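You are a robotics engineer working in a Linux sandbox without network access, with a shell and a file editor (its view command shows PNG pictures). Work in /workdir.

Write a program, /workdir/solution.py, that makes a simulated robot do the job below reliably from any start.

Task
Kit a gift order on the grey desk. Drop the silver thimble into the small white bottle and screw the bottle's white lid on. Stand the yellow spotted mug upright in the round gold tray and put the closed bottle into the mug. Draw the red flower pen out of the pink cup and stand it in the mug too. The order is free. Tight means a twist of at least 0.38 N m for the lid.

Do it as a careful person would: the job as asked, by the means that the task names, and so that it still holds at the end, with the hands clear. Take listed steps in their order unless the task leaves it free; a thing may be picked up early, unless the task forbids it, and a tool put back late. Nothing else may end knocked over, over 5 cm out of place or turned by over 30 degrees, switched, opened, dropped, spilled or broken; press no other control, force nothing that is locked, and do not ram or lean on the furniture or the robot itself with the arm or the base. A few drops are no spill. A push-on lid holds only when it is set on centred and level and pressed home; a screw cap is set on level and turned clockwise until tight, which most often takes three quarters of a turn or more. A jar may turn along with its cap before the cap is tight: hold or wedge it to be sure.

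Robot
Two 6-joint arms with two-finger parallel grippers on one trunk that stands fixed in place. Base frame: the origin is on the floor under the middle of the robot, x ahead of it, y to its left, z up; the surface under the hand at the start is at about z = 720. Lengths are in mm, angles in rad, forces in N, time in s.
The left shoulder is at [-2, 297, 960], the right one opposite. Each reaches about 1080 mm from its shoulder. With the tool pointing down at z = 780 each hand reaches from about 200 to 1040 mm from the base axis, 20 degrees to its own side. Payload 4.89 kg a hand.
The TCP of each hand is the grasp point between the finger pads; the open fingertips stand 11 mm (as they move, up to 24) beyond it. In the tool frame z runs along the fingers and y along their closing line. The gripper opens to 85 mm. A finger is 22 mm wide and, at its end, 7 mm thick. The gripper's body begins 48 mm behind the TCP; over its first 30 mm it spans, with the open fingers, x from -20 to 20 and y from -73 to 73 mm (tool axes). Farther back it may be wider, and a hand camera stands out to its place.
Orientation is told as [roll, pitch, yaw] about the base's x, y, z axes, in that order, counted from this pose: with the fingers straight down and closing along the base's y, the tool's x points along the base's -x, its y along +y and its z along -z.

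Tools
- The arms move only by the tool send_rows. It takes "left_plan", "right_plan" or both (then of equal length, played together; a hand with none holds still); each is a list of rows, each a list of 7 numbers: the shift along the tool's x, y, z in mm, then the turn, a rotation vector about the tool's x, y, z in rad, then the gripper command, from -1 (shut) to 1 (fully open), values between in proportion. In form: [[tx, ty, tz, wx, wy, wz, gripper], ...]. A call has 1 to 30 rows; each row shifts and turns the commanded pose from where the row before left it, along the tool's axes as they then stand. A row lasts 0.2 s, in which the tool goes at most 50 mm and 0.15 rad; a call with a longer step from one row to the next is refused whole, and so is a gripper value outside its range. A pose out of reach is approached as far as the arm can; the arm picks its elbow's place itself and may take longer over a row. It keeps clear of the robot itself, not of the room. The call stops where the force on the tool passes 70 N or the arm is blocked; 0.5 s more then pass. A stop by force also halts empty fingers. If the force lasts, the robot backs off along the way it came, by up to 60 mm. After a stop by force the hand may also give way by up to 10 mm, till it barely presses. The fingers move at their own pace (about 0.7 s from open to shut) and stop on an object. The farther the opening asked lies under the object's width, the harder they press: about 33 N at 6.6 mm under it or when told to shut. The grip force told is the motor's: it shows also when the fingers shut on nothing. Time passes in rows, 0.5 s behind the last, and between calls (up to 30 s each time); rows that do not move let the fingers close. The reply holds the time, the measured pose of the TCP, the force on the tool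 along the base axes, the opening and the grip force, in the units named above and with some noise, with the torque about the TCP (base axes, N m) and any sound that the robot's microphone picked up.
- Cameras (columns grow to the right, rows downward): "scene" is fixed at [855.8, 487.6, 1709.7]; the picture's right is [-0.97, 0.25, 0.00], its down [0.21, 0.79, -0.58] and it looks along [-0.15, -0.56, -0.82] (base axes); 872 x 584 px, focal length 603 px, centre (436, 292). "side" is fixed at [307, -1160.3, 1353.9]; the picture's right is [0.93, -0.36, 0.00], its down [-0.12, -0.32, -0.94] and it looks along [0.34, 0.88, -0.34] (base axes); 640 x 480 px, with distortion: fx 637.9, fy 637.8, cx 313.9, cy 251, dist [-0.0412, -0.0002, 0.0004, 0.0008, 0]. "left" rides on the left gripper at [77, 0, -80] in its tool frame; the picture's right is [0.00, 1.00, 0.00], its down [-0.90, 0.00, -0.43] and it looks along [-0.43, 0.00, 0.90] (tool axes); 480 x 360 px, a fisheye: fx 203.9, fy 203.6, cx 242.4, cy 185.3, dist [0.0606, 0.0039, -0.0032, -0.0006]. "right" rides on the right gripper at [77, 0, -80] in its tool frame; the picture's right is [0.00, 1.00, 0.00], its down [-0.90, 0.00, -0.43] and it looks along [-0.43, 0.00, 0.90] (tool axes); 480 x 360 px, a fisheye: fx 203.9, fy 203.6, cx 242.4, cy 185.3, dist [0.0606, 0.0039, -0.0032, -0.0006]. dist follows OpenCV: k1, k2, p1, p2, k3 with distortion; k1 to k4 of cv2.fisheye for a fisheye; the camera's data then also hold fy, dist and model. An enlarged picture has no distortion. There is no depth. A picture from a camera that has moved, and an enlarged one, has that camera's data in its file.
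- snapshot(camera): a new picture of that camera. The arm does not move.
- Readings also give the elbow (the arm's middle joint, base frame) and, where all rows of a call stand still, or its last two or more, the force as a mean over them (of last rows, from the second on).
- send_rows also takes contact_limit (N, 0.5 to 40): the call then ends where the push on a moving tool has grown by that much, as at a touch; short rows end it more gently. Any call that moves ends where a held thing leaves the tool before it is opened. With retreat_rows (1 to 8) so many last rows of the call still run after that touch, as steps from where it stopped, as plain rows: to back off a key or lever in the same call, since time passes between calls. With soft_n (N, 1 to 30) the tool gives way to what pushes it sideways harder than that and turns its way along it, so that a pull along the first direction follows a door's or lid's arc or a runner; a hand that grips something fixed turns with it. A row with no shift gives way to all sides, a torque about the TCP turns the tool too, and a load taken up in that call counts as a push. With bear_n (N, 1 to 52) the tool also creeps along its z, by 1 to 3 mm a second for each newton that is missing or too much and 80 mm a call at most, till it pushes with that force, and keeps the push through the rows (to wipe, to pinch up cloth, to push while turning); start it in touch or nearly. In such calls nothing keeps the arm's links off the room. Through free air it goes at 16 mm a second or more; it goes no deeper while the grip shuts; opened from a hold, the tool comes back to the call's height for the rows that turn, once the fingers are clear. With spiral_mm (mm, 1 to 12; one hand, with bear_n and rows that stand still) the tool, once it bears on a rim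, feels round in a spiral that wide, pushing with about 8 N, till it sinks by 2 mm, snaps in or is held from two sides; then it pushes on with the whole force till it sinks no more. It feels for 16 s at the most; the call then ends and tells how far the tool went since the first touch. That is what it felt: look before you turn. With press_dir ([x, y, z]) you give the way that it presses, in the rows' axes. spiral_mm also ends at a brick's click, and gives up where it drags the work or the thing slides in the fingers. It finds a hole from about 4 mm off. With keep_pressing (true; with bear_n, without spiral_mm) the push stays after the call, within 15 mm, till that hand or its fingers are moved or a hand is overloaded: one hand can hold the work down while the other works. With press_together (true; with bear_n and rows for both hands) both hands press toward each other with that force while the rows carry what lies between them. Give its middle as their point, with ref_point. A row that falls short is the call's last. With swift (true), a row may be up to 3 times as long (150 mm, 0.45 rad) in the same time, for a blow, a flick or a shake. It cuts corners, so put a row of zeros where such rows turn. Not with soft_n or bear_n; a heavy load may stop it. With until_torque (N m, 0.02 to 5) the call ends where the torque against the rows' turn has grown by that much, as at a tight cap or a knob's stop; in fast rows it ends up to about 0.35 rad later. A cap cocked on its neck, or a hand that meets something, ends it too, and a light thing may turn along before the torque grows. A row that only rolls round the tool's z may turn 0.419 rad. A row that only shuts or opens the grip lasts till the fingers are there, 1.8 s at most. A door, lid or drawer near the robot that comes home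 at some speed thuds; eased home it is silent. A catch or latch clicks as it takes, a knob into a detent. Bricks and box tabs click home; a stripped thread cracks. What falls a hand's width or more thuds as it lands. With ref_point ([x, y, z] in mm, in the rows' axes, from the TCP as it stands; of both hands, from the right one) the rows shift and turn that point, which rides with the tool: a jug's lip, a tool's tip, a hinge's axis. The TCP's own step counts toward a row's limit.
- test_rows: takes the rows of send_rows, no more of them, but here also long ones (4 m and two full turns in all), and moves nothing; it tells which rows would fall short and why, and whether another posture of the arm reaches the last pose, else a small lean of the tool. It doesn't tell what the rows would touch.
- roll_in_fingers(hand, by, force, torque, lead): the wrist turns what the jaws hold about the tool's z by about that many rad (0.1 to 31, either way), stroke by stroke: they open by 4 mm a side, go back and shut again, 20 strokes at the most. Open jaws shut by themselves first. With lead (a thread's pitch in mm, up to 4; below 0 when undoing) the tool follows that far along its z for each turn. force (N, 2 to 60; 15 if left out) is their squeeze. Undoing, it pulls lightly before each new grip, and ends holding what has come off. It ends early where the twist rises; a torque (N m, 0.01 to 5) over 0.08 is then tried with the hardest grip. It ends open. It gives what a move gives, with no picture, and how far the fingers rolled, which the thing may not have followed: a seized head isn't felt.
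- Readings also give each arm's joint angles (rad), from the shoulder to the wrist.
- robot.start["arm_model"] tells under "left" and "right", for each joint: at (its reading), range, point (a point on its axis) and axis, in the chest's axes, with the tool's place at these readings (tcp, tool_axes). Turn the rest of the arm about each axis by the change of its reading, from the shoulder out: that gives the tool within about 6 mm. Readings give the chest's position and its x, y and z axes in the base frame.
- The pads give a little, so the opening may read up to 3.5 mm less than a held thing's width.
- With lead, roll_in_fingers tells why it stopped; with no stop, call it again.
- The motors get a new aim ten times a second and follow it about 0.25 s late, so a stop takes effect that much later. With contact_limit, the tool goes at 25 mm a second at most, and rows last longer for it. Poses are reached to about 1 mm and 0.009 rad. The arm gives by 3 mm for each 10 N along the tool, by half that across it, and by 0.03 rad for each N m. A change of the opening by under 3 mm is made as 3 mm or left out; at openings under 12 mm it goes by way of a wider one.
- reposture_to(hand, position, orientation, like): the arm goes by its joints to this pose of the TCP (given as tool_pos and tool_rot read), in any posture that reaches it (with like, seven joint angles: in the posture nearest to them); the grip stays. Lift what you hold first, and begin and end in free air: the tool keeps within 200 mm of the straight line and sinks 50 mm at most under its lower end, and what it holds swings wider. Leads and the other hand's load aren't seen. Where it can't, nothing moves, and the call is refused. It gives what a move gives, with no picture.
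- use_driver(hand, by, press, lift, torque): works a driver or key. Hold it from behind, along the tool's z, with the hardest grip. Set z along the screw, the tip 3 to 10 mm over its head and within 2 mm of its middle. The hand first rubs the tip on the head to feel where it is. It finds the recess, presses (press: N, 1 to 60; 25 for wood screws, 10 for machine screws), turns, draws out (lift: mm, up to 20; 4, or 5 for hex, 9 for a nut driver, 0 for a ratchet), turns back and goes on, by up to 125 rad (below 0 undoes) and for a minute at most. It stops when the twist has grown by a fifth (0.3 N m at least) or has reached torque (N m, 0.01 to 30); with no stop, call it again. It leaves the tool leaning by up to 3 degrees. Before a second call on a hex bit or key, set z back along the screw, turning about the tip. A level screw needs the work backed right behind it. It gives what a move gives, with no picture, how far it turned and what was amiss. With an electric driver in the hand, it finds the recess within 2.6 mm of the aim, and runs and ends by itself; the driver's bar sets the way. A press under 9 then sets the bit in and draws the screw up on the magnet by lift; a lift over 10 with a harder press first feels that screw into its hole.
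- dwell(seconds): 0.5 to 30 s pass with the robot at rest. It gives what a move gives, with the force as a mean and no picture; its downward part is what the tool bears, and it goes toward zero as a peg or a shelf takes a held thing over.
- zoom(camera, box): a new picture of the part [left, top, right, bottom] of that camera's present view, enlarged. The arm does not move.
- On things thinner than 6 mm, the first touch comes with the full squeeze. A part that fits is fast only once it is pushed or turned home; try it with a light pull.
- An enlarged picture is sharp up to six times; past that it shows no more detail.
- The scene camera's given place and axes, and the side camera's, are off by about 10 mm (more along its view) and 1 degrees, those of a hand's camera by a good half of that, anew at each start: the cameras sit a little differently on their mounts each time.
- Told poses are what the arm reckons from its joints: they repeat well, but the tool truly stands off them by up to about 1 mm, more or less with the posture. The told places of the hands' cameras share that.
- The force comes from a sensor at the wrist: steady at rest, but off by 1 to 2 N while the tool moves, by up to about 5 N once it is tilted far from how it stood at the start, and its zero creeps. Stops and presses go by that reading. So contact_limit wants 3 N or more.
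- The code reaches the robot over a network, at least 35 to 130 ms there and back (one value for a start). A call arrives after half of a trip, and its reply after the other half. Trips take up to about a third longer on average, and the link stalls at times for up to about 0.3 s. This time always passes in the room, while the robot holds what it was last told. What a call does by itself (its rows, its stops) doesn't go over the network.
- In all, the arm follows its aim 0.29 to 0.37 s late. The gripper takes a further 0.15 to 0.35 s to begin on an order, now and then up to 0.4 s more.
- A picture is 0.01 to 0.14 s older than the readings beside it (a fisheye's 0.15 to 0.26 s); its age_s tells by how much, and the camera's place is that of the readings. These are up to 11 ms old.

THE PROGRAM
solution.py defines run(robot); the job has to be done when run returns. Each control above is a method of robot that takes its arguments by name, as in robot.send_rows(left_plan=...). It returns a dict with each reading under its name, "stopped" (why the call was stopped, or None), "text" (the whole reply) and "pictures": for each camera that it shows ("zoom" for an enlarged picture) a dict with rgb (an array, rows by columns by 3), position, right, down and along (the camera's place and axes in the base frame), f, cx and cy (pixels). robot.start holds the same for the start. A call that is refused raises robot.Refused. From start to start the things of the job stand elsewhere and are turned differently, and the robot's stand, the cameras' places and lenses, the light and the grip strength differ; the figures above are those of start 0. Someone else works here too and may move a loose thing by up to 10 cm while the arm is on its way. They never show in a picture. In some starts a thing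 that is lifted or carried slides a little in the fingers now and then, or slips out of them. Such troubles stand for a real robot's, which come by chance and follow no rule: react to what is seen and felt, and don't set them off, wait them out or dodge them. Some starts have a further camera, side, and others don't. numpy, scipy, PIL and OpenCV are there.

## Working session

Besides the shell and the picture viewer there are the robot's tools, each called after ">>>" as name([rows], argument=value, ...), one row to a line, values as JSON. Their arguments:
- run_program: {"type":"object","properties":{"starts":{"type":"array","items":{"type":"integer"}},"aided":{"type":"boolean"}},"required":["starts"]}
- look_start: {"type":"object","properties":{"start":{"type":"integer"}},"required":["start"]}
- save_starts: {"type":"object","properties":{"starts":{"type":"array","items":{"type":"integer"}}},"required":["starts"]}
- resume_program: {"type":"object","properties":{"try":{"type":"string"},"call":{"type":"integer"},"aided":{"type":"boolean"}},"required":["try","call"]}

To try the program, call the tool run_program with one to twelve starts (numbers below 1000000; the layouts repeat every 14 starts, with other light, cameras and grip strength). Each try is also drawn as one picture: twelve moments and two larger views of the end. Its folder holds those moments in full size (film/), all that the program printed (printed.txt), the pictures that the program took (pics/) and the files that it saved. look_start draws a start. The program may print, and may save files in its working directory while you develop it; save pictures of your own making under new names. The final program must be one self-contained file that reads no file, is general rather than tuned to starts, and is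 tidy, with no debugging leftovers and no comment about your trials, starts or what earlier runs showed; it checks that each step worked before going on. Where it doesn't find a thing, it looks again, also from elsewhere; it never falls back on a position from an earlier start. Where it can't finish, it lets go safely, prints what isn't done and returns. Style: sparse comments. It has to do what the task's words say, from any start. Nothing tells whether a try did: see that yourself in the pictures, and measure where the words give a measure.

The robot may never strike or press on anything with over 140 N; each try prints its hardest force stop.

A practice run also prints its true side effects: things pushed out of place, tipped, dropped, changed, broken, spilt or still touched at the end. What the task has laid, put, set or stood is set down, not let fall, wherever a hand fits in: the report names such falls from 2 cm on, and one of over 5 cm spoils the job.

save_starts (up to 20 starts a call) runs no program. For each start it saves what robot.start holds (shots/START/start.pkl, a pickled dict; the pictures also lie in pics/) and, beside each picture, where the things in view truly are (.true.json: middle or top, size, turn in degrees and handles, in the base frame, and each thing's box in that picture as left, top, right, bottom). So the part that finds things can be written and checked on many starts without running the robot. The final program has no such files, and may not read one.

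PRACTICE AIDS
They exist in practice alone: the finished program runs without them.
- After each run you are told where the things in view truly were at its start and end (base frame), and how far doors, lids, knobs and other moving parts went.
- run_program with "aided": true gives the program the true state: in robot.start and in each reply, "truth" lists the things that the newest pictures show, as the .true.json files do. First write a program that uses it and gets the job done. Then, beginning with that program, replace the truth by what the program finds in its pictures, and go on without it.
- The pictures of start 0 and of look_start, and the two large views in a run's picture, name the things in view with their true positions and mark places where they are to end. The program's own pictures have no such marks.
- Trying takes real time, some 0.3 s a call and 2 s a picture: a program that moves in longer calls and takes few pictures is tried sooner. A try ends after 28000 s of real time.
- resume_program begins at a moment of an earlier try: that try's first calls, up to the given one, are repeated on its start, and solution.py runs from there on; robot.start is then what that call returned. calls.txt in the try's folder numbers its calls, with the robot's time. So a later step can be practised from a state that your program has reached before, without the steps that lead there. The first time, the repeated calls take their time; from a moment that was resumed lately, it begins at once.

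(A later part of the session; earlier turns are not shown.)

>>> run_program(starts=[42,43,44,45,46,47,48,49,50,51,52,53])

```text
start 42: the program ran to its end; ended at 588 s after 393 calls; force stops 0; side effects: none; picture: runs/036_start42/film.png
truly, at the start (base frame, mm): thimble middle [581.0, -146.0, 751.0], turned -91.0 degrees; calcium bottle middle [672.0, -156.0, 775.0], turned 147.0 degrees; mug middle [931.0, -223.0, 795.0], turned -45.0 degrees; coin dish middle [988.0, 180.0, 752.0], turned 109.0 degrees; flower pen middle [909.0, -423.0, 830.0], turned -22.0 degrees; scanner lid middle [612.0, -602.0, 880.0], turned to -0.0 degrees (shut 0.0, open 65.0); printer ink door middle [491.0, -533.0, 813.0], turned to -0.0 degrees (shut 0.0, open 85.0); ink cartridge middle [523.0, -566.0, 804.0], turned -135.0 degrees; memo pad middle [802.0, -307.0, 758.0], turned -33.0 degrees; lid middle [742.0, -35.0, 747.0], turned -45.0 degrees; memo pad middle [799.0, -304.0, 746.0], turned -45.0 degrees; printer middle [583.0, -625.0, 854.0], turned -135.0 degrees; pen cup middle [938.0, -428.0, 795.0], turned -45.0 degrees
truly, at the end (base frame, mm): thimble middle [993.0, 188.0, 762.0], turned 65.0 degrees; calcium bottle middle [991.0, 188.0, 785.0], turned 153.0 degrees; mug middle [1003.0, 173.0, 801.0], turned -40.0 degrees; coin dish middle [988.0, 180.0, 752.0], turned 110.0 degrees; flower pen middle [1009.0, 165.0, 838.0], turned 64.0 degrees; printer ink door middle [491.0, -533.0, 813.0], turned to -0.0 degrees (shut 0.0, open 85.0); scanner lid middle [612.0, -602.0, 880.0], turned to -0.0 degrees (shut 0.0, open 65.0); ink cartridge middle [523.0, -566.0, 804.0], turned -135.0 degrees; printer power key middle [409.0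, -694.0, 872.0], slid to -0.0 (shut 0.0, open 2.0); printer copy key middle [433.0, -719.0, 872.0], slid to -0.0 (shut 0.0, open 2.0); printer middle [583.0, -625.0, 854.0], turned -135.0 degrees; printer scan key middle [458.0, -744.0, 872.0], slid to -0.0 (shut 0.0, open 2.0)
truly, parts that move: scanner lid turns from 0 (shut) to 65 (open) degrees: -0 at the start, -0 to -0 on the way, -0 at the end; printer ink door turns from 0 (shut) to 85 (open) degrees: -0 at the start, -0 to -0 on the way, -0 at the end; monitor power key slides from 0 (shut) to 2 (open) mm: -0 at the start, -0 to -0 on the way, -0 at the end; printer power key slides from 0 (shut) to 2 (open) mm: -0 at the start, -0 to -0 on the way, -0 at the end; printer copy key slides from 0 (shut) to 2 (open) mm: -0 at the start, -0 to -0 on the way, -0 at the end; printer scan key slides from 0 (shut) to 2 (open) mm: -0 at the start, -0 to -0 on the way, -0 at the end; top desk drawer slides from 0 (shut) to 336 (open) mm: 0 at the start, 0 to 0 on the way, 0 at the end; keyboard tray slides from 0 (shut) to 250 (open) mm: 0 at the start, 0 to 0 on the way, 0 at the end
Trouble: the right hand missed the thimble.
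The gift order is kitted.

start 43: the program ran to its end; ended at 570 s after 378 calls; force stops 0; side effects: none; picture: runs/036_start43/film.png
truly, at the start (base frame, mm): thimble middle [686.0, -120.0, 751.0], turned 125.0 degrees; calcium bottle middle [755.0, -285.0, 775.0], turned 50.0 degrees; mug middle [931.0, -294.0, 795.0], turned -45.0 degrees; coin dish middle [897.0, 50.0, 752.0], turned 73.0 degrees; flower pen middle [909.0, -494.0, 830.0], turned -22.0 degrees; scanner lid middle [612.0, -672.0, 880.0], turned to -0.0 degrees (shut 0.0, open 65.0); printer ink door middle [491.0, -604.0, 813.0], turned to -0.0 degrees (shut 0.0, open 85.0); ink cartridge middle [524.0, -636.0, 804.0], turned -135.0 degrees; printer power key middle [409.0, -765.0, 872.0], slid to -0.0 (shut 0.0, open 2.0); printer copy key middle [434.0, -790.0, 872.0], slid to -0.0 (shut 0.0, open 2.0); printer middle [583.0, -696.0, 854.0], turned -135.0 degrees; printer scan key middle [459.0, -814.0, 872.0], slid to -0.0 (shut 0.0, open 2.0)
truly, at the end (base frame, mm): thimble middle [905.0, 56.0, 765.0], turned 98.0 degrees; calcium bottle middle [900.0, 55.0, 785.0], turned 52.0 degrees; mug middle [913.0, 41.0, 801.0], turned -42.0 degrees; coin dish middle [897.0, 50.0, 752.0], turned 73.0 degrees; flower pen middle [922.0, 34.0, 840.0], turned 45.0 degrees; printer ink door middle [491.0, -604.0, 813.0], turned to -0.0 degrees (shut 0.0, open 85.0); ink cartridge middle [524.0, -636.0, 804.0], turned -135.0 degrees; scanner lid middle [612.0, -672.0, 880.0], turned to -0.0 degrees (shut 0.0, open 65.0); printer power key middle [409.0, -765.0, 872.0], slid to -0.0 (shut 0.0, open 2.0); printer middle [583.0, -696.0, 854.0], turned -135.0 degrees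; printer copy key middle [434.0, -790.0, 872.0], slid to -0.0 (shut 0.0, open 2.0); memo pad middle [802.0, -377.0, 758.0], turned -33.0 degrees
truly, parts that move: scanner lid turns from 0 (shut) to 65 (open) degrees: -0 at the start, -0 to -0 on the way, -0 at the end; printer ink door turns from 0 (shut) to 85 (open) degrees: -0 at the start, -0 to -0 on the way, -0 at the end; printer power key slides from 0 (shut) to 2 (open) mm: -0 at the start, -0 to -0 on the way, -0 at the end; printer copy key slides from 0 (shut) to 2 (open) mm: -0 at the start, -0 to -0 on the way, -0 at the end; printer scan key slides from 0 (shut) to 2 (open) mm: -0 at the start, -0 to -0 on the way, -0 at the end; monitor power key slides from 0 (shut) to 2 (open) mm: -0 at the start, -0 to -0 on the way, -0 at the end; top desk drawer slides from 0 (shut) to 336 (open) mm: 0 at the start, 0 to 0 on the way, 0 at the end; keyboard tray slides from 0 (shut) to 250 (open) mm: 0 at the start, 0 to 0 on the way, 0 at the end
Trouble: the thimble slipped out of the right hand.
The gift order is kitted.

start 44: the program ran to its end; ended at 729 s after 478 calls; force stops 0; side effects: none; picture: runs/036_start44/film.png
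truly, at the start (base frame, mm): thimble middle [612.0, -104.0, 751.0], turned 69.0 degrees; calcium bottle middle [630.0, -167.0, 775.0], turned 120.0 degrees; mug middle [895.0, -258.0, 795.0], turned -45.0 degrees; coin dish middle [869.0, 103.0, 752.0], turned 153.0 degrees; flower pen middle [874.0, -458.0, 830.0], turned -22.0 degrees; scanner lid middle [577.0, -637.0, 880.0], turned to -0.0 degrees (shut 0.0, open 65.0); memo pad middle [767.0, -342.0, 758.0], turned -33.0 degrees; printer ink door middle [456.0, -569.0, 813.0], turned to -0.0 degrees (shut 0.0, open 85.0); memo pad middle [764.0, -339.0, 746.0], turned -45.0 degrees; ink cartridge middle [488.0, -601.0, 804.0], turned -135.0 degrees; pen cup middle [902.0, -463.0, 795.0], turned -45.0 degrees; printer middle [548.0, -661.0, 854.0], turned -135.0 degrees; lid middle [707.0, -70.0, 747.0], turned -45.0 degrees
truly, at the end (base frame, mm): thimble middle [870.0, 106.0, 765.0], turned 111.0 degrees; calcium bottle middle [869.0, 109.0, 785.0], turned 110.0 degrees; mug middle [882.0, 95.0, 801.0], turned -39.0 degrees; coin dish middle [869.0, 103.0, 752.0], turned 153.0 degrees; flower pen middle [889.0, 88.0, 839.0], turned 63.0 degrees; printer ink door middle [456.0, -569.0, 813.0], turned to -0.0 degrees (shut 0.0, open 85.0); scanner lid middle [577.0, -637.0, 880.0], turned to -0.0 degrees (shut 0.0, open 65.0); ink cartridge middle [488.0, -601.0, 804.0], turned -135.0 degrees; printer power key middle [374.0, -730.0, 872.0], slid to -0.0 (shut 0.0, open 2.0); printer middle [548.0, -661.0, 854.0], turned -135.0 degrees; printer copy key middle [398.0, -754.0, 872.0], slid to -0.0 (shut 0.0, open 2.0); memo pad middle [767.0, -342.0, 758.0], turned -33.0 degrees; memo pad middle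 [764.0, -339.0, 746.0], turned -45.0 degrees; printer scan key middle [423.0, -779.0, 872.0], slid to -0.0 (shut 0.0, open 2.0)
truly, parts that move: scanner lid turns from 0 (shut) to 65 (open) degrees: -0 at the start, -0 to -0 on the way, -0 at the end; printer ink door turns from 0 (shut) to 85 (open) degrees: -0 at the start, -0 to -0 on the way, -0 at the end; monitor power key slides from 0 (shut) to 2 (open) mm: -0 at the start, -0 to -0 on the way, -0 at the end; printer power key slides from 0 (shut) to 2 (open) mm: -0 at the start, -0 to -0 on the way, -0 at the end; printer copy key slides from 0 (shut) to 2 (open) mm: -0 at the start, -0 to -0 on the way, -0 at the end; printer scan key slides from 0 (shut) to 2 (open) mm: -0 at the start, -0 to -0 on the way, -0 at the end; top desk drawer slides from 0 (shut) to 336 (open) mm: 0 at the start, 0 to 0 on the way, 0 at the end; keyboard tray slides from 0 (shut) to 250 (open) mm: 0 at the start, 0 to 0 on the way, 0 at the end
Trouble: the thimble slipped out of the right hand.
Trouble: the thimble slipped out of the right hand.
The gift order is kitted.

start 45: the program ran to its end; ended at 416 s after 331 calls; force stops 0; side effects: none; picture: runs/036_start45/film.png
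truly, at the start (base frame, mm): thimble middle [558.0, -167.0, 751.0], turned 45.0 degrees; calcium bottle middle [776.0, -147.0, 775.0], turned 136.0 degrees; mug middle [833.0, -243.0, 795.0], turned 133.0 degrees; coin dish middle [905.0, 106.0, 752.0], turned -165.0 degrees; flower pen middle [874.0, -458.0, 830.0], turned -22.0 degrees; scanner lid middle [577.0, -637.0, 880.0], turned to -0.0 degrees (shut 0.0, open 65.0); printer ink door middle [456.0, -569.0, 813.0], turned to -0.0 degrees (shut 0.0, open 85.0); ink cartridge middle [488.0, -601.0, 804.0], turned -135.0 degrees; lid middle [707.0, -70.0, 747.0], turned -45.0 degrees; memo pad middle [767.0, -342.0, 758.0], turned -33.0 degrees; printer middle [548.0, -661.0, 854.0], turned -135.0 degrees; memo pad middle [764.0, -339.0, 746.0], turned -45.0 degrees
truly, at the end (base frame, mm): thimble middle [558.0, -167.0, 751.0], turned 45.0 degrees; calcium bottle middle [776.0, -147.0, 775.0], turned 136.0 degrees; mug middle [833.0, -243.0, 795.0], turned 133.0 degrees; coin dish middle [905.0, 106.0, 752.0], turned -165.0 degrees; flower pen middle [874.0, -458.0, 830.0], turned -22.0 degrees; pen cup middle [902.0, -463.0, 795.0], turned -45.0 degrees; memo pad middle [767.0, -342.0, 758.0], turned -33.0 degrees; memo pad middle [764.0, -339.0, 746.0], turned -45.0 degrees; small pail middle [997.0, -346.0, 817.0], turned -75.0 degrees; scanner lid middle [577.0, -637.0, 880.0], turned to -0.0 degrees (shut 0.0, open 65.0); tape dispenser middle [1033.0, -622.0, 776.0], turned -35.0 degrees; printer middle [548.0, -661.0, 854.0], turned -135.0 degrees; ink cartridge middle [488.0, -601.0, 804.0], turned -135.0 degrees; printer ink door middle [456.0, -569.0, 813.0], turned to -0.0 degrees (shut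 0.0, open 85.0); lid middle [707.0, -70.0, 747.0], turned -45.0 degrees
truly, parts that move: scanner lid turns from 0 (shut) to 65 (open) degrees: -0 at the start, -0 to -0 on the way, -0 at the end; printer ink door turns from 0 (shut) to 85 (open) degrees: -0 at the start, -0 to -0 on the way, -0 at the end; monitor power key slides from 0 (shut) to 2 (open) mm: -0 at the start, -0 to -0 on the way, -0 at the end; keyboard tray slides from 0 (shut) to 250 (open) mm: 0 at the start, 0 to 0 on the way, 0 at the end
Trouble: did not find the lid.
Trouble: did not find the lid.
Trouble: did not find the lid.
Trouble: did not find the lid.
Trouble: did not find the cup.
Trouble: did not find the cup.
Trouble: did not find the cup.
Stopped: did not find the cup. Not done: find the things; drop the thimble into the bottle; set the lid on the bottle; screw the lid tight; bring the mug within reach of both hands; put the bottle into the mug; stand the pen in the mug; stand the mug in the tray; check the finished order.

start 46: the program ran to its end; ended at 541 s after 333 calls; force stops 0; side effects: none; picture: runs/036_start46/film.png
truly, at the start (base frame, mm): thimble middle [694.0, -143.0, 751.0], turned -46.0 degrees; calcium bottle middle [706.0, -270.0, 775.0], turned -143.0 degrees; mug middle [895.0, -258.0, 795.0], turned -45.0 degrees; coin dish middle [803.0, 44.0, 752.0], turned -160.0 degrees; flower pen middle [874.0, -458.0, 830.0], turned -22.0 degrees; scanner lid middle [577.0, -637.0, 880.0], turned to -0.0 degrees (shut 0.0, open 65.0); printer ink door middle [456.0, -569.0, 813.0], turned to -0.0 degrees (shut 0.0, open 85.0); ink cartridge middle [488.0, -601.0, 804.0], turned -135.0 degrees; memo pad middle [767.0, -342.0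, 758.0], turned -33.0 degrees; memo pad middle [764.0, -339.0, 746.0], turned -45.0 degrees; lid middle [707.0, -70.0, 747.0], turned -45.0 degrees; printer middle [548.0, -661.0, 854.0], turned -135.0 degrees; pen cup middle [902.0, -463.0, 795.0], turned -45.0 degrees
truly, at the end (base frame, mm): thimble middle [804.0, 49.0, 765.0], turned 110.0 degrees; calcium bottle middle [805.0, 50.0, 785.0], turned -142.0 degrees; mug middle [816.0, 36.0, 801.0], turned -43.0 degrees; coin dish middle [803.0, 44.0, 752.0], turned -160.0 degrees; flower pen middle [823.0, 26.0, 839.0], turned 62.0 degrees; printer ink door middle [456.0, -569.0, 813.0], turned to -0.0 degrees (shut 0.0, open 85.0); scanner lid middle [577.0, -637.0, 880.0], turned to -0.0 degrees (shut 0.0, open 65.0); ink cartridge middle [488.0, -601.0, 804.0], turned -135.0 degrees; printer power key middle [374.0, -730.0, 872.0], slid to -0.0 (shut 0.0, open 2.0); printer middle [548.0, -661.0, 854.0], turned -135.0 degrees; printer copy key middle [398.0, -754.0, 872.0], slid to -0.0 (shut 0.0, open 2.0); memo pad middle [767.0, -342.0, 758.0], turned -33.0 degrees; memo pad middle [764.0, -339.0, 746.0], turned -45.0 degrees; printer scan key middle [423.0, -779.0, 872.0], slid to -0.0 (shut 0.0, open 2.0)
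truly, parts that move: scanner lid turns from 0 (shut) to 65 (open) degrees: -0 at the start, -0 to -0 on the way, -0 at the end; printer ink door turns from 0 (shut) to 85 (open) degrees: -0 at the start, -0 to -0 on the way, -0 at the end; monitor power key slides from 0 (shut) to 2 (open) mm: -0 at the start, -0 to -0 on the way, -0 at the end; printer power key slides from 0 (shut) to 2 (open) mm: -0 at the start, -0 to -0 on the way, -0 at the end; printer copy key slides from 0 (shut) to 2 (open) mm: -0 at the start, -0 to -0 on the way, -0 at the end; printer scan key slides from 0 (shut) to 2 (open) mm: -0 at the start, -0 to -0 on the way, -0 at the end; top desk drawer slides from 0 (shut) to 336 (open) mm: 0 at the start, 0 to 0 on the way, 0 at the end; keyboard tray slides from 0 (shut) to 250 (open) mm: 0 at the start, 0 to 0 on the way, 0 at the end
The gift order is kitted.

start 47: the program ran to its end; ended at 552 s after 361 calls; force stops 0; side effects: none; picture: runs/036_start47/film.png
truly, at the start (base frame, mm): thimble middle [696.0, -176.0, 751.0], turned 18.0 degrees; calcium bottle middle [850.0, -116.0, 775.0], turned 83.0 degrees; mug middle [966.0, -258.0, 795.0], turned -45.0 degrees; coin dish middle [957.0, 126.0, 752.0], turned 9.0 degrees; flower pen middle [944.0, -458.0, 830.0], turned -22.0 degrees; printer ink door middle [527.0, -569.0, 813.0], turned to -0.0 degrees (shut 0.0, open 85.0); scanner lid middle [648.0, -637.0, 880.0], turned to -0.0 degrees (shut 0.0, open 65.0); ink cartridge middle [559.0, -601.0, 804.0], turned -135.0 degrees; printer middle [619.0, -661.0, 854.0], turned -135.0 degrees; printer power key middle [444.0, -730.0, 872.0], slid to -0.0 (shut 0.0, open 2.0); memo pad middle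 [837.0, -342.0, 758.0], turned -33.0 degrees; printer copy key middle [469.0, -754.0, 872.0], slid to -0.0 (shut 0.0, open 2.0); memo pad middle [835.0, -339.0, 746.0], turned -45.0 degrees; printer scan key middle [494.0, -779.0, 872.0], slid to -0.0 (shut 0.0, open 2.0)
truly, at the end (base frame, mm): thimble middle [956.0, 129.0, 765.0], turned 28.0 degrees; calcium bottle middle [955.0, 131.0, 785.0], turned 76.0 degrees; mug middle [967.0, 115.0, 801.0], turned -47.0 degrees; coin dish middle [957.0, 126.0, 752.0], turned 9.0 degrees; flower pen middle [977.0, 112.0, 839.0], turned 70.0 degrees; printer ink door middle [527.0, -569.0, 813.0], turned to -0.0 degrees (shut 0.0, open 85.0); ink cartridge middle [559.0, -601.0, 804.0], turned -135.0 degrees; scanner lid middle [648.0, -637.0, 880.0], turned to -0.0 degrees (shut 0.0, open 65.0); printer power key middle [444.0, -730.0, 872.0], slid to -0.0 (shut 0.0, open 2.0); printer copy key middle [469.0, -754.0, 872.0], slid to -0.0 (shut 0.0, open 2.0); printer middle [619.0, -661.0, 854.0], turned -135.0 degrees; printer scan key middle [494.0, -779.0, 872.0], slid to -0.0 (shut 0.0, open 2.0)
truly, parts that move: printer ink door turns from 0 (shut) to 85 (open) degrees: -0 at the start, -0 to -0 on the way, -0 at the end; scanner lid turns from 0 (shut) to 65 (open) degrees: -0 at the start, -0 to -0 on the way, -0 at the end; printer power key slides from 0 (shut) to 2 (open) mm: -0 at the start, -0 to -0 on the way, -0 at the end; printer copy key slides from 0 (shut) to 2 (open) mm: -0 at the start, -0 to -0 on the way, -0 at the end; printer scan key slides from 0 (shut) to 2 (open) mm: -0 at the start, -0 to -0 on the way, -0 at the end; monitor power key slides from 0 (shut) to 2 (open) mm: -0 at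 the start, -0 to -0 on the way, -0 at the end; top desk drawer slides from 0 (shut) to 336 (open) mm: 0 at the start, 0 to 0 on the way, 0 at the end; keyboard tray slides from 0 (shut) to 250 (open) mm: 0 at the start, 0 to 0 on the way, 0 at the end
Trouble: the right hand missed the thimble.
The gift order is kitted.

start 48: the program ran to its end; ended at 538 s after 352 calls; force stops 0; side effects: none; picture: runs/036_start48/film.png
truly, at the start (base frame, mm): thimble middle [785.0, -141.0, 751.0], turned 17.0 degrees; calcium bottle middle [513.0, -129.0, 775.0], turned -93.0 degrees; mug middle [895.0, -258.0, 795.0], turned -45.0 degrees; coin dish middle [928.0, 74.0, 752.0], turned -133.0 degrees; flower pen middle [874.0, -458.0, 830.0], turned -22.0 degrees; scanner lid middle [577.0, -637.0, 880.0], turned to -0.0 degrees (shut 0.0, open 65.0); printer ink door middle [456.0, -569.0, 813.0], turned to -0.0 degrees (shut 0.0, open 85.0); ink cartridge middle [488.0, -601.0, 804.0], turned -135.0 degrees; printer middle [548.0, -661.0, 854.0], turned -135.0 degrees; printer power key middle [374.0, -730.0, 872.0], slid to -0.0 (shut 0.0, open 2.0); memo pad middle [767.0, -342.0, 758.0], turned -33.0 degrees; memo pad middle [764.0, -339.0, 746.0], turned -45.0 degrees; printer copy key middle [398.0, -754.0, 872.0], slid to -0.0 (shut 0.0, open 2.0); lid middle [707.0, -70.0, 747.0], turned -45.0 degrees; printer scan key middle [423.0, -779.0, 872.0], slid to -0.0 (shut 0.0, open 2.0)
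truly, at the end (base frame, mm): thimble middle [927.0, 79.0, 765.0], turned 17.0 degrees; calcium bottle middle [928.0, 78.0, 785.0], turned -95.0 degrees; mug middle [939.0, 64.0, 801.0], turned -45.0 degrees; coin dish middle [928.0, 74.0, 752.0], turned -133.0 degrees; flower pen middle [944.0, 52.0, 839.0], turned 67.0 degrees; printer ink door middle [456.0, -569.0, 813.0], turned to -0.0 degrees (shut 0.0, open 85.0); scanner lid middle [577.0, -637.0, 880.0], turned to -0.0 degrees (shut 0.0, open 65.0); ink cartridge middle [488.0, -601.0, 804.0], turned -135.0 degrees; printer power key middle [374.0, -730.0, 872.0], slid to -0.0 (shut 0.0, open 2.0); printer middle [548.0, -661.0, 854.0], turned -135.0 degrees; printer copy key middle [398.0, -754.0, 872.0], slid to -0.0 (shut 0.0, open 2.0); memo pad middle [767.0, -342.0, 758.0], turned -33.0 degrees; memo pad middle [764.0, -339.0, 746.0], turned -45.0 degrees; printer scan key middle [423.0, -779.0, 872.0], slid to -0.0 (shut 0.0, open 2.0)
truly, parts that move: scanner lid turns from 0 (shut) to 65 (open) degrees: -0 at the start, -0 to -0 on the way, -0 at the end; printer ink door turns from 0 (shut) to 85 (open) degrees: -0 at the start, -0 to -0 on the way, -0 at the end; printer power key slides from 0 (shut) to 2 (open) mm: -0 at the start, -0 to -0 on the way, -0 at the end; printer copy key slides from 0 (shut) to 2 (open) mm: -0 at the start, -0 to -0 on the way, -0 at the end; printer scan key slides from 0 (shut) to 2 (open) mm: -0 at the start, -0 to -0 on the way, -0 at the end; monitor power key slides from 0 (shut) to 2 (open) mm: -0 at the start, -0 to -0 on the way, -0 at the end; top desk drawer slides from 0 (shut) to 336 (open) mm: 0 at the start, 0 to 0 on the way, 0 at the end;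 keyboard tray slides from 0 (shut) to 250 (open) mm: 0 at the start, 0 to 0 on the way, 0 at the end
The gift order is kitted.

start 49: the program ran to its end; ended at 590 s after 375 calls; force stops 0; side effects: none; picture: runs/036_start49/film.png
truly, at the start (base frame, mm): thimble middle [750.0, -218.0, 751.0], turned -69.0 degrees; calcium bottle middle [745.0, -135.0, 775.0], turned 169.0 degrees; mug middle [895.0, -258.0, 795.0], turned -45.0 degrees; coin dish middle [931.0, 107.0, 752.0], turned 129.0 degrees; flower pen middle [874.0, -458.0, 830.0], turned -22.0 degrees; printer ink door middle [456.0, -569.0, 813.0], turned to -0.0 degrees (shut 0.0, open 85.0); scanner lid middle [577.0, -637.0, 880.0], turned to -0.0 degrees (shut 0.0, open 65.0); ink cartridge middle [488.0, -601.0, 804.0], turned -135.0 degrees; lid middle [707.0, -70.0, 747.0], turned -45.0 degrees
truly, at the end (base frame, mm): thimble middle [928.0, 113.0, 765.0], turned -97.0 degrees; calcium bottle middle [929.0, 113.0, 785.0], turned 154.0 degrees; mug middle [939.0, 97.0, 801.0], turned -48.0 degrees; coin dish middle [931.0, 107.0, 752.0], turned 129.0 degrees; flower pen middle [946.0, 89.0, 838.0], turned 55.0 degrees; printer ink door middle [456.0, -569.0, 813.0], turned to -0.0 degrees (shut 0.0, open 85.0); scanner lid middle [577.0, -637.0, 880.0], turned to -0.0 degrees (shut 0.0, open 65.0); ink cartridge middle [488.0, -601.0, 804.0], turned -135.0 degrees; printer power key middle [374.0, -730.0, 872.0], slid to -0.0 (shut 0.0, open 2.0); printer middle [548.0, -661.0, 854.0], turned -135.0 degrees; printer copy key middle [398.0, -754.0, 872.0], slid to -0.0 (shut 0.0, open 2.0); memo pad middle [767.0, -342.0, 758.0], turned -33.0 degrees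; memo pad middle [764.0, -339.0, 746.0], turned -45.0 degrees; printer scan key middle [423.0, -779.0, 872.0], slid to -0.0 (shut 0.0, open 2.0)
truly, parts that move: printer ink door turns from 0 (shut) to 85 (open) degrees: -0 at the start, -0 to -0 on the way, -0 at the end; scanner lid turns from 0 (shut) to 65 (open) degrees: -0 at the start, -0 to -0 on the way, -0 at the end; monitor power key slides from 0 (shut) to 2 (open) mm: -0 at the start, -0 to -0 on the way, -0 at the end; printer power key slides from 0 (shut) to 2 (open) mm: -0 at the start, -0 to -0 on the way, -0 at the end; printer copy key slides from 0 (shut) to 2 (open) mm: -0 at the start, -0 to -0 on the way, -0 at the end; printer scan key slides from 0 (shut) to 2 (open) mm: -0 at the start, -0 to -0 on the way, -0 at the end; top desk drawer slides from 0 (shut) to 336 (open) mm: 0 at the start, 0 to 0 on the way, 0 at the end; keyboard tray slides from 0 (shut) to 250 (open) mm: 0 at the start, 0 to 0 on the way, 0 at the end
Trouble: the right hand missed the thimble.
The gift order is kitted.

start 50: the program ran to its end; ended at 562 s after 376 calls; force stops 0; side effects: none; picture: runs/036_start50/film.png
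truly, at the start (base frame, mm): thimble middle [562.0, -165.0, 751.0], turned 91.0 degrees; calcium bottle middle [670.0, -274.0, 775.0], turned 85.0 degrees; mug middle [860.0, -294.0, 795.0], turned -45.0 degrees; coin dish middle [870.0, 31.0, 752.0], turned 138.0 degrees; flower pen middle [838.0, -494.0, 830.0], turned -22.0 degrees; scanner lid middle [541.0, -672.0, 880.0], turned to -0.0 degrees (shut 0.0, open 65.0); printer ink door middle [420.0, -604.0, 813.0], turned to -0.0 degrees (shut 0.0, open 85.0); memo pad middle [731.0, -378.0, 758.0], turned -33.0 degrees; ink cartridge middle [453.0, -636.0, 804.0], turned -135.0 degrees; memo pad middle [728.0, -375.0, 746.0], turned -45.0 degrees; printer middle [512.0, -696.0, 854.0], turned -135.0 degrees; pen cup middle [867.0, -499.0, 795.0], turned -45.0 degrees
truly, at the end (base frame, mm): thimble middle [871.0, 32.0, 765.0], turned 79.0 degrees; calcium bottle middle [875.0, 38.0, 785.0], turned 69.0 degrees; mug middle [886.0, 23.0, 801.0], turned -42.0 degrees; coin dish middle [870.0, 31.0, 752.0], turned 138.0 degrees; flower pen middle [893.0, 14.0, 839.0], turned 71.0 degrees; printer ink door middle [420.0, -604.0, 813.0], turned to -0.0 degrees (shut 0.0, open 85.0); scanner lid middle [541.0, -672.0, 880.0], turned to -0.0 degrees (shut 0.0, open 65.0); ink cartridge middle [453.0, -636.0, 804.0], turned -135.0 degrees; memo pad middle [731.0, -378.0, 758.0], turned -33.0 degrees; memo pad middle [728.0, -375.0, 746.0], turned -45.0 degrees; printer middle [512.0, -696.0, 854.0], turned -135.0 degrees; printer power key middle [338.0, -765.0, 872.0], slid to -0.0 (shut 0.0, open 2.0)
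truly, parts that move: scanner lid turns from 0 (shut) to 65 (open) degrees: -0 at the start, -0 to -0 on the way, -0 at the end; printer ink door turns from 0 (shut) to 85 (open) degrees: -0 at the start, -0 to -0 on the way, -0 at the end; monitor power key slides from 0 (shut) to 2 (open) mm: -0 at the start, -0 to -0 on the way, -0 at the end; printer power key slides from 0 (shut) to 2 (open) mm: -0 at the start, -0 to -0 on the way, -0 at the end; keyboard tray slides from 0 (shut) to 250 (open) mm: 0 at the start, 0 to 0 on the way, 0 at the end; top desk drawer slides from 0 (shut) to 336 (open) mm: 0 at the start, 0 to 0 on the way, 0 at the end
The gift order is kitted.

start 51: the program ran to its end; ended at 153 s after 117 calls; force stops 0; side effects: none; picture: runs/036_start51/film.png
truly, at the start (base frame, mm): thimble middle [692.0, -307.0, 751.0], turned 67.0 degrees; calcium bottle middle [771.0, -210.0, 775.0], turned -136.0 degrees; mug middle [869.0, -292.0, 795.0], turned -40.0 degrees; coin dish middle [880.0, -25.0, 752.0], turned 92.0 degrees; flower pen middle [909.0, -494.0, 830.0], turned -22.0 degrees; scanner lid middle [612.0, -672.0, 880.0], turned to -0.0 degrees (shut 0.0, open 65.0); printer ink door middle [491.0, -604.0, 813.0], turned to -0.0 degrees (shut 0.0, open 85.0); ink cartridge middle [523.0, -636.0, 804.0], turned -135.0 degrees; memo pad middle [802.0, -378.0, 758.0], turned -33.0 degrees; memo pad middle [799.0, -375.0, 746.0], turned -45.0 degrees
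truly, at the end (base frame, mm): thimble middle [784.0, -291.0, 751.0], turned 71.0 degrees; calcium bottle middle [771.0, -210.0, 775.0], turned -136.0 degrees; mug middle [869.0, -292.0, 795.0], turned -40.0 degrees; coin dish middle [880.0, -25.0, 752.0], turned 92.0 degrees; flower pen middle [909.0, -494.0, 830.0], turned -22.0 degrees; memo pad middle [802.0, -378.0, 758.0], turned -33.0 degrees; memo pad middle [799.0, -375.0, 746.0], turned -45.0 degrees; pen cup middle [938.0, -499.0, 795.0], turned -45.0 degrees; small pail middle [1032.0, -382.0, 817.0], turned -75.0 degrees; lid middle [742.0, -106.0, 747.0], turned -45.0 degrees; monitor middle [1160.0, -116.0, 947.0], turned -123.0 degrees; scanner lid middle [612.0, -672.0, 880.0], turned to -0.0 degrees (shut 0.0, open 65.0)
truly, parts that move: scanner lid turns from 0 (shut) to 65 (open) degrees: -0 at the start, -0 to -0 on the way, -0 at the end; printer ink door turns from 0 (shut) to 85 (open) degrees: -0 at the start, -0 to -0 on the way, -0 at the end; printer power key slides from 0 (shut) to 2 (open) mm: -0 at the start, -0 to -0 on the way, -0 at the end; printer copy key slides from 0 (shut) to 2 (open) mm: -0 at the start, -0 to -0 on the way, -0 at the end; monitor power key slides from 0 (shut) to 2 (open) mm: -0 at the start, -0 to -0 on the way, -0 at the end; top desk drawer slides from 0 (shut) to 336 (open) mm: 0 at the start, 0 to 0 on the way, 0 at the end
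Trouble: the right hand missed the thimble.
Trouble: no room for the right hand at the thimble.
Trouble: no room for the right hand at the thimble.
Trouble: no room for the right hand at the thimble.
Trouble: no room for the right hand at the thimble.
Trouble: no room for the right hand at the thimble.
Trouble: no room for the right hand at the thimble.
Stopped: no room for the right hand at the thimble. Not done: drop the thimble into the bottle; set the lid on the bottle; screw the lid tight; bring the mug within reach of both hands; put the bottle into the mug; stand the pen in the mug; stand the mug in the tray; check the finished order.

start 52: the program ran to its end; ended at 541 s after 355 calls; force stops 0; side effects: none; picture: runs/036_start52/film.png
truly, at the start (base frame, mm): thimble middle [644.0, -57.0, 751.0], turned 26.0 degrees; calcium bottle middle [661.0, -165.0, 775.0], turned 2.0 degrees; mug middle [931.0, -223.0, 795.0], turned -45.0 degrees; coin dish middle [864.0, 96.0, 752.0], turned -149.0 degrees; flower pen middle [909.0, -423.0, 830.0], turned -22.0 degrees; scanner lid middle [612.0, -602.0, 880.0], turned to -0.0 degrees (shut 0.0, open 65.0); printer ink door middle [491.0, -533.0, 813.0], turned to -0.0 degrees (shut 0.0, open 85.0); ink cartridge middle [523.0, -566.0, 804.0], turned -135.0 degrees; printer middle [583.0, -625.0, 854.0], turned -135.0 degrees; memo pad middle [802.0, -307.0, 758.0], turned -33.0 degrees; memo pad middle [799.0, -304.0, 746.0], turned -45.0 degrees; printer power key middle [409.0, -694.0, 872.0], slid to -0.0 (shut 0.0, open 2.0); printer copy key middle [433.0, -719.0, 872.0], slid to -0.0 (shut 0.0, open 2.0); pen cup middle [938.0, -428.0, 795.0], turned -45.0 degrees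; printer scan key middle [458.0, -744.0, 872.0], slid to -0.0 (shut 0.0, open 2.0)
truly, at the end (base frame, mm): thimble middle [861.0, 98.0, 765.0], turned 23.0 degrees; calcium bottle middle [865.0, 103.0, 785.0], turned 1.0 degrees; mug middle [875.0, 87.0, 801.0], turned -46.0 degrees; coin dish middle [864.0, 96.0, 752.0], turned -149.0 degrees; flower pen middle [880.0, 77.0, 839.0], turned 40.0 degrees; printer ink door middle [491.0, -533.0, 813.0], turned to -0.0 degrees (shut 0.0, open 85.0); scanner lid middle [612.0, -602.0, 880.0], turned to -0.0 degrees (shut 0.0, open 65.0); ink cartridge middle [523.0, -566.0, 804.0], turned -135.0 degrees; printer power key middle [409.0, -694.0, 872.0], slid to -0.0 (shut 0.0, open 2.0); printer copy key middle [433.0, -719.0, 872.0], slid to -0.0 (shut 0.0, open 2.0); printer middle [583.0, -625.0, 854.0], turned -135.0 degrees; printer scan key middle [458.0, -744.0, 872.0], slid to -0.0 (shut 0.0, open 2.0)
truly, parts that move: scanner lid turns from 0 (shut) to 65 (open) degrees: -0 at the start, -0 to -0 on the way, -0 at the end; printer ink door turns from 0 (shut) to 85 (open) degrees: -0 at the start, -0 to -0 on the way, -0 at the end; printer power key slides from 0 (shut) to 2 (open) mm: -0 at the start, -0 to -0 on the way, -0 at the end; printer copy key slides from 0 (shut) to 2 (open) mm: -0 at the start, -0 to -0 on the way, -0 at the end; printer scan key slides from 0 (shut) to 2 (open) mm: -0 at the start, -0 to -0 on the way, -0 at the end; monitor power key slides from 0 (shut) to 2 (open) mm: -0 at the start, -0 to -0 on the way, -0 at the end; top desk drawer slides from 0 (shut) to 336 (open) mm: 0 at the start, 0 to 0 on the way, 0 at the end; keyboard tray slides from 0 (shut) to 250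 (open) mm: 0 at the start, 0 to 0 on the way, 0 at the end
The gift order is kitted.

start 53: the program ran to its end; ended at 539 s after 352 calls; force stops 0; side effects: none; picture: runs/036_start53/film.png
truly, at the start (base frame, mm): thimble middle [617.0, -74.0, 751.0], turned 22.0 degrees; calcium bottle middle [748.0, -139.0, 775.0], turned -130.0 degrees; mug middle [899.0, -241.0, 795.0], turned -41.0 degrees; coin dish middle [911.0, 4.0, 752.0], turned -85.0 degrees; flower pen middle [944.0, -459.0, 830.0], turned -22.0 degrees; scanner lid middle [648.0, -637.0, 880.0], turned to -0.0 degrees (shut 0.0, open 65.0); printer ink door middle [526.0, -569.0, 813.0], turned to -0.0 degrees (shut 0.0, open 85.0); ink cartridge middle [559.0, -601.0, 804.0], turned -135.0 degrees
truly, at the end (base frame, mm): thimble middle [912.0, 6.0, 765.0], turned 33.0 degrees; calcium bottle middle [911.0, 10.0, 785.0], turned -132.0 degrees; mug middle [923.0, -5.0, 801.0], turned -42.0 degrees; coin dish middle [911.0, 4.0, 752.0], turned -84.0 degrees; flower pen middle [929.0, -15.0, 839.0], turned 65.0 degrees; printer ink door middle [526.0, -569.0, 813.0], turned to -0.0 degrees (shut 0.0, open 85.0); ink cartridge middle [559.0, -601.0, 804.0], turned -135.0 degrees; scanner lid middle [648.0, -637.0, 880.0], turned to -0.0 degrees (shut 0.0, open 65.0); printer power key middle [444.0, -730.0, 872.0], slid to -0.0 (shut 0.0, open 2.0); printer copy key middle [469.0, -754.0, 872.0], slid to -0.0 (shut 0.0, open 2.0); printer middle [618.0, -661.0, 854.0], turned -135.0 degrees; printer scan key middle [494.0, -779.0, 872.0], slid to -0.0 (shut 0.0, open 2.0)
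truly, parts that move: scanner lid turns from 0 (shut) to 65 (open) degrees: -0 at the start, -0 to -0 on the way, -0 at the end; printer ink door turns from 0 (shut) to 85 (open) degrees: -0 at the start, -0 to -0 on the way, -0 at the end; monitor power key slides from 0 (shut) to 2 (open) mm: -0 at the start, -0 to -0 on the way, -0 at the end; printer power key slides from 0 (shut) to 2 (open) mm: -0 at the start, -0 to -0 on the way, -0 at the end; printer copy key slides from 0 (shut) to 2 (open) mm: -0 at the start, -0 to -0 on the way, -0 at the end; printer scan key slides from 0 (shut) to 2 (open) mm: -0 at the start, -0 to -0 on the way, -0 at the end; top desk drawer slides from 0 (shut) to 336 (open) mm: 0 at the start, 0 to 0 on the way, 0 at the end; keyboard tray slides from 0 (shut) to 250 (open) mm: 0 at the start, 0 to 0 on the way, 0 at the end
The gift order is kitted.
```

```bash
cd /workdir/runs; ls 036_start45 036_start45/pics | head -30; ls 036_start45/pics | wc -l; ls 036_start51/pics | tr '\n' ' ' | cut -c1-1500; echo; sed -n 70,117p 036_start51/calls.txt | tr '\n' ';'
```

```text
036_start45:
calls.txt
film
film.png
pics
printed.txt
solution.py

036_start45/pics:
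000_left.json
000_left.png
000_right.json
000_right.png
000_scene.json
000_scene.png
000_side.json
000_side.png
008_zoom.json
008_zoom.png
009_zoom.json
009_zoom.png
010_zoom.json
010_zoom.png
014_zoom.json
014_zoom.png
015_zoom.json
015_zoom.png
020_zoom.json
020_zoom.png
021_zoom.json
244
000_left.json 000_left.png 000_right.json 000_right.png 000_scene.json 000_scene.png 000_side.json 000_side.png 006_zoom.json 006_zoom.png 007_zoom.json 007_zoom.png 013_zoom.json 013_zoom.png 019_zoom.json 019_zoom.png 024_zoom.json 024_zoom.png 032_zoom.json 032_zoom.png 040_zoom.json 040_zoom.png 049_zoom.json 049_zoom.png 055_zoom.json 055_zoom.png 059_zoom.json 059_zoom.png 063_zoom.json 063_zoom.png 070_zoom.json 070_zoom.png 075_zoom.json 075_zoom.png 076_zoom.json 076_zoom.png 086_right.json 086_right.png 089_zoom.json 089_zoom.png 090_zoom.json 090_zoom.png 091_zoom.json 091_zoom.png 098_zoom.json 098_zoom.png 099_zoom.json 099_zoom.png 100_zoom.json 100_zoom.png 106_zoom.json 106_zoom.png 117_zoom.json 117_zoom.png 121_zoom.json 121_zoom.png 127_zoom.json 127_zoom.png 131_zoom.json 131_zoom.png 133_zoom.json 133_zoom.png 

70 102.3 s snapshot;71 103.6 s send_rows;72 103.7 s zoom;73 104.0 s zoom;74 104.2 s zoom;75 106.5 s send_rows;76 107.8 s send_rows;77 109.0 s send_rows;78 110.3 s send_rows;79 111.5 s send_rows;80 111.6 s zoom;81 111.7 s zoom;82 111.9 s zoom;83 113.4 s send_rows;84 115.7 s send_rows;85 117.0 s send_rows;86 118.2 s send_rows;87 118.3 s zoom;88 119.6 s send_rows;89 122.3 s send_rows;90 124.3 s send_rows;91 125.7 s send_rows;92 127.6 s send_rows;93 128.4 s send_rows;94 129.7 s send_rows;95 130.9 s send_rows;96 131.0 s zoom;97 133.1 s send_rows;98 134.3 s send_rows;99 135.6 s send_rows;100 135.7 s zoom;101 137.7 s send_rows;102 138.9 s send_rows;103 140.2 s send_rows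;104 141.4 s send_rows;105 141.5 s zoom;106 143.7 s send_rows;107 145.0 s send_rows;108 146.2 s send_rows;109 146.3 s zoom;110 146.6 s zoom;111 147.5 s send_rows;112 148.3 s send_rows;113 149.2 s send_rows;114 150.0 s send_rows;115 150.9 s send_rows;116 152.1 s send_rows;117 153.0 s send_rows;
```

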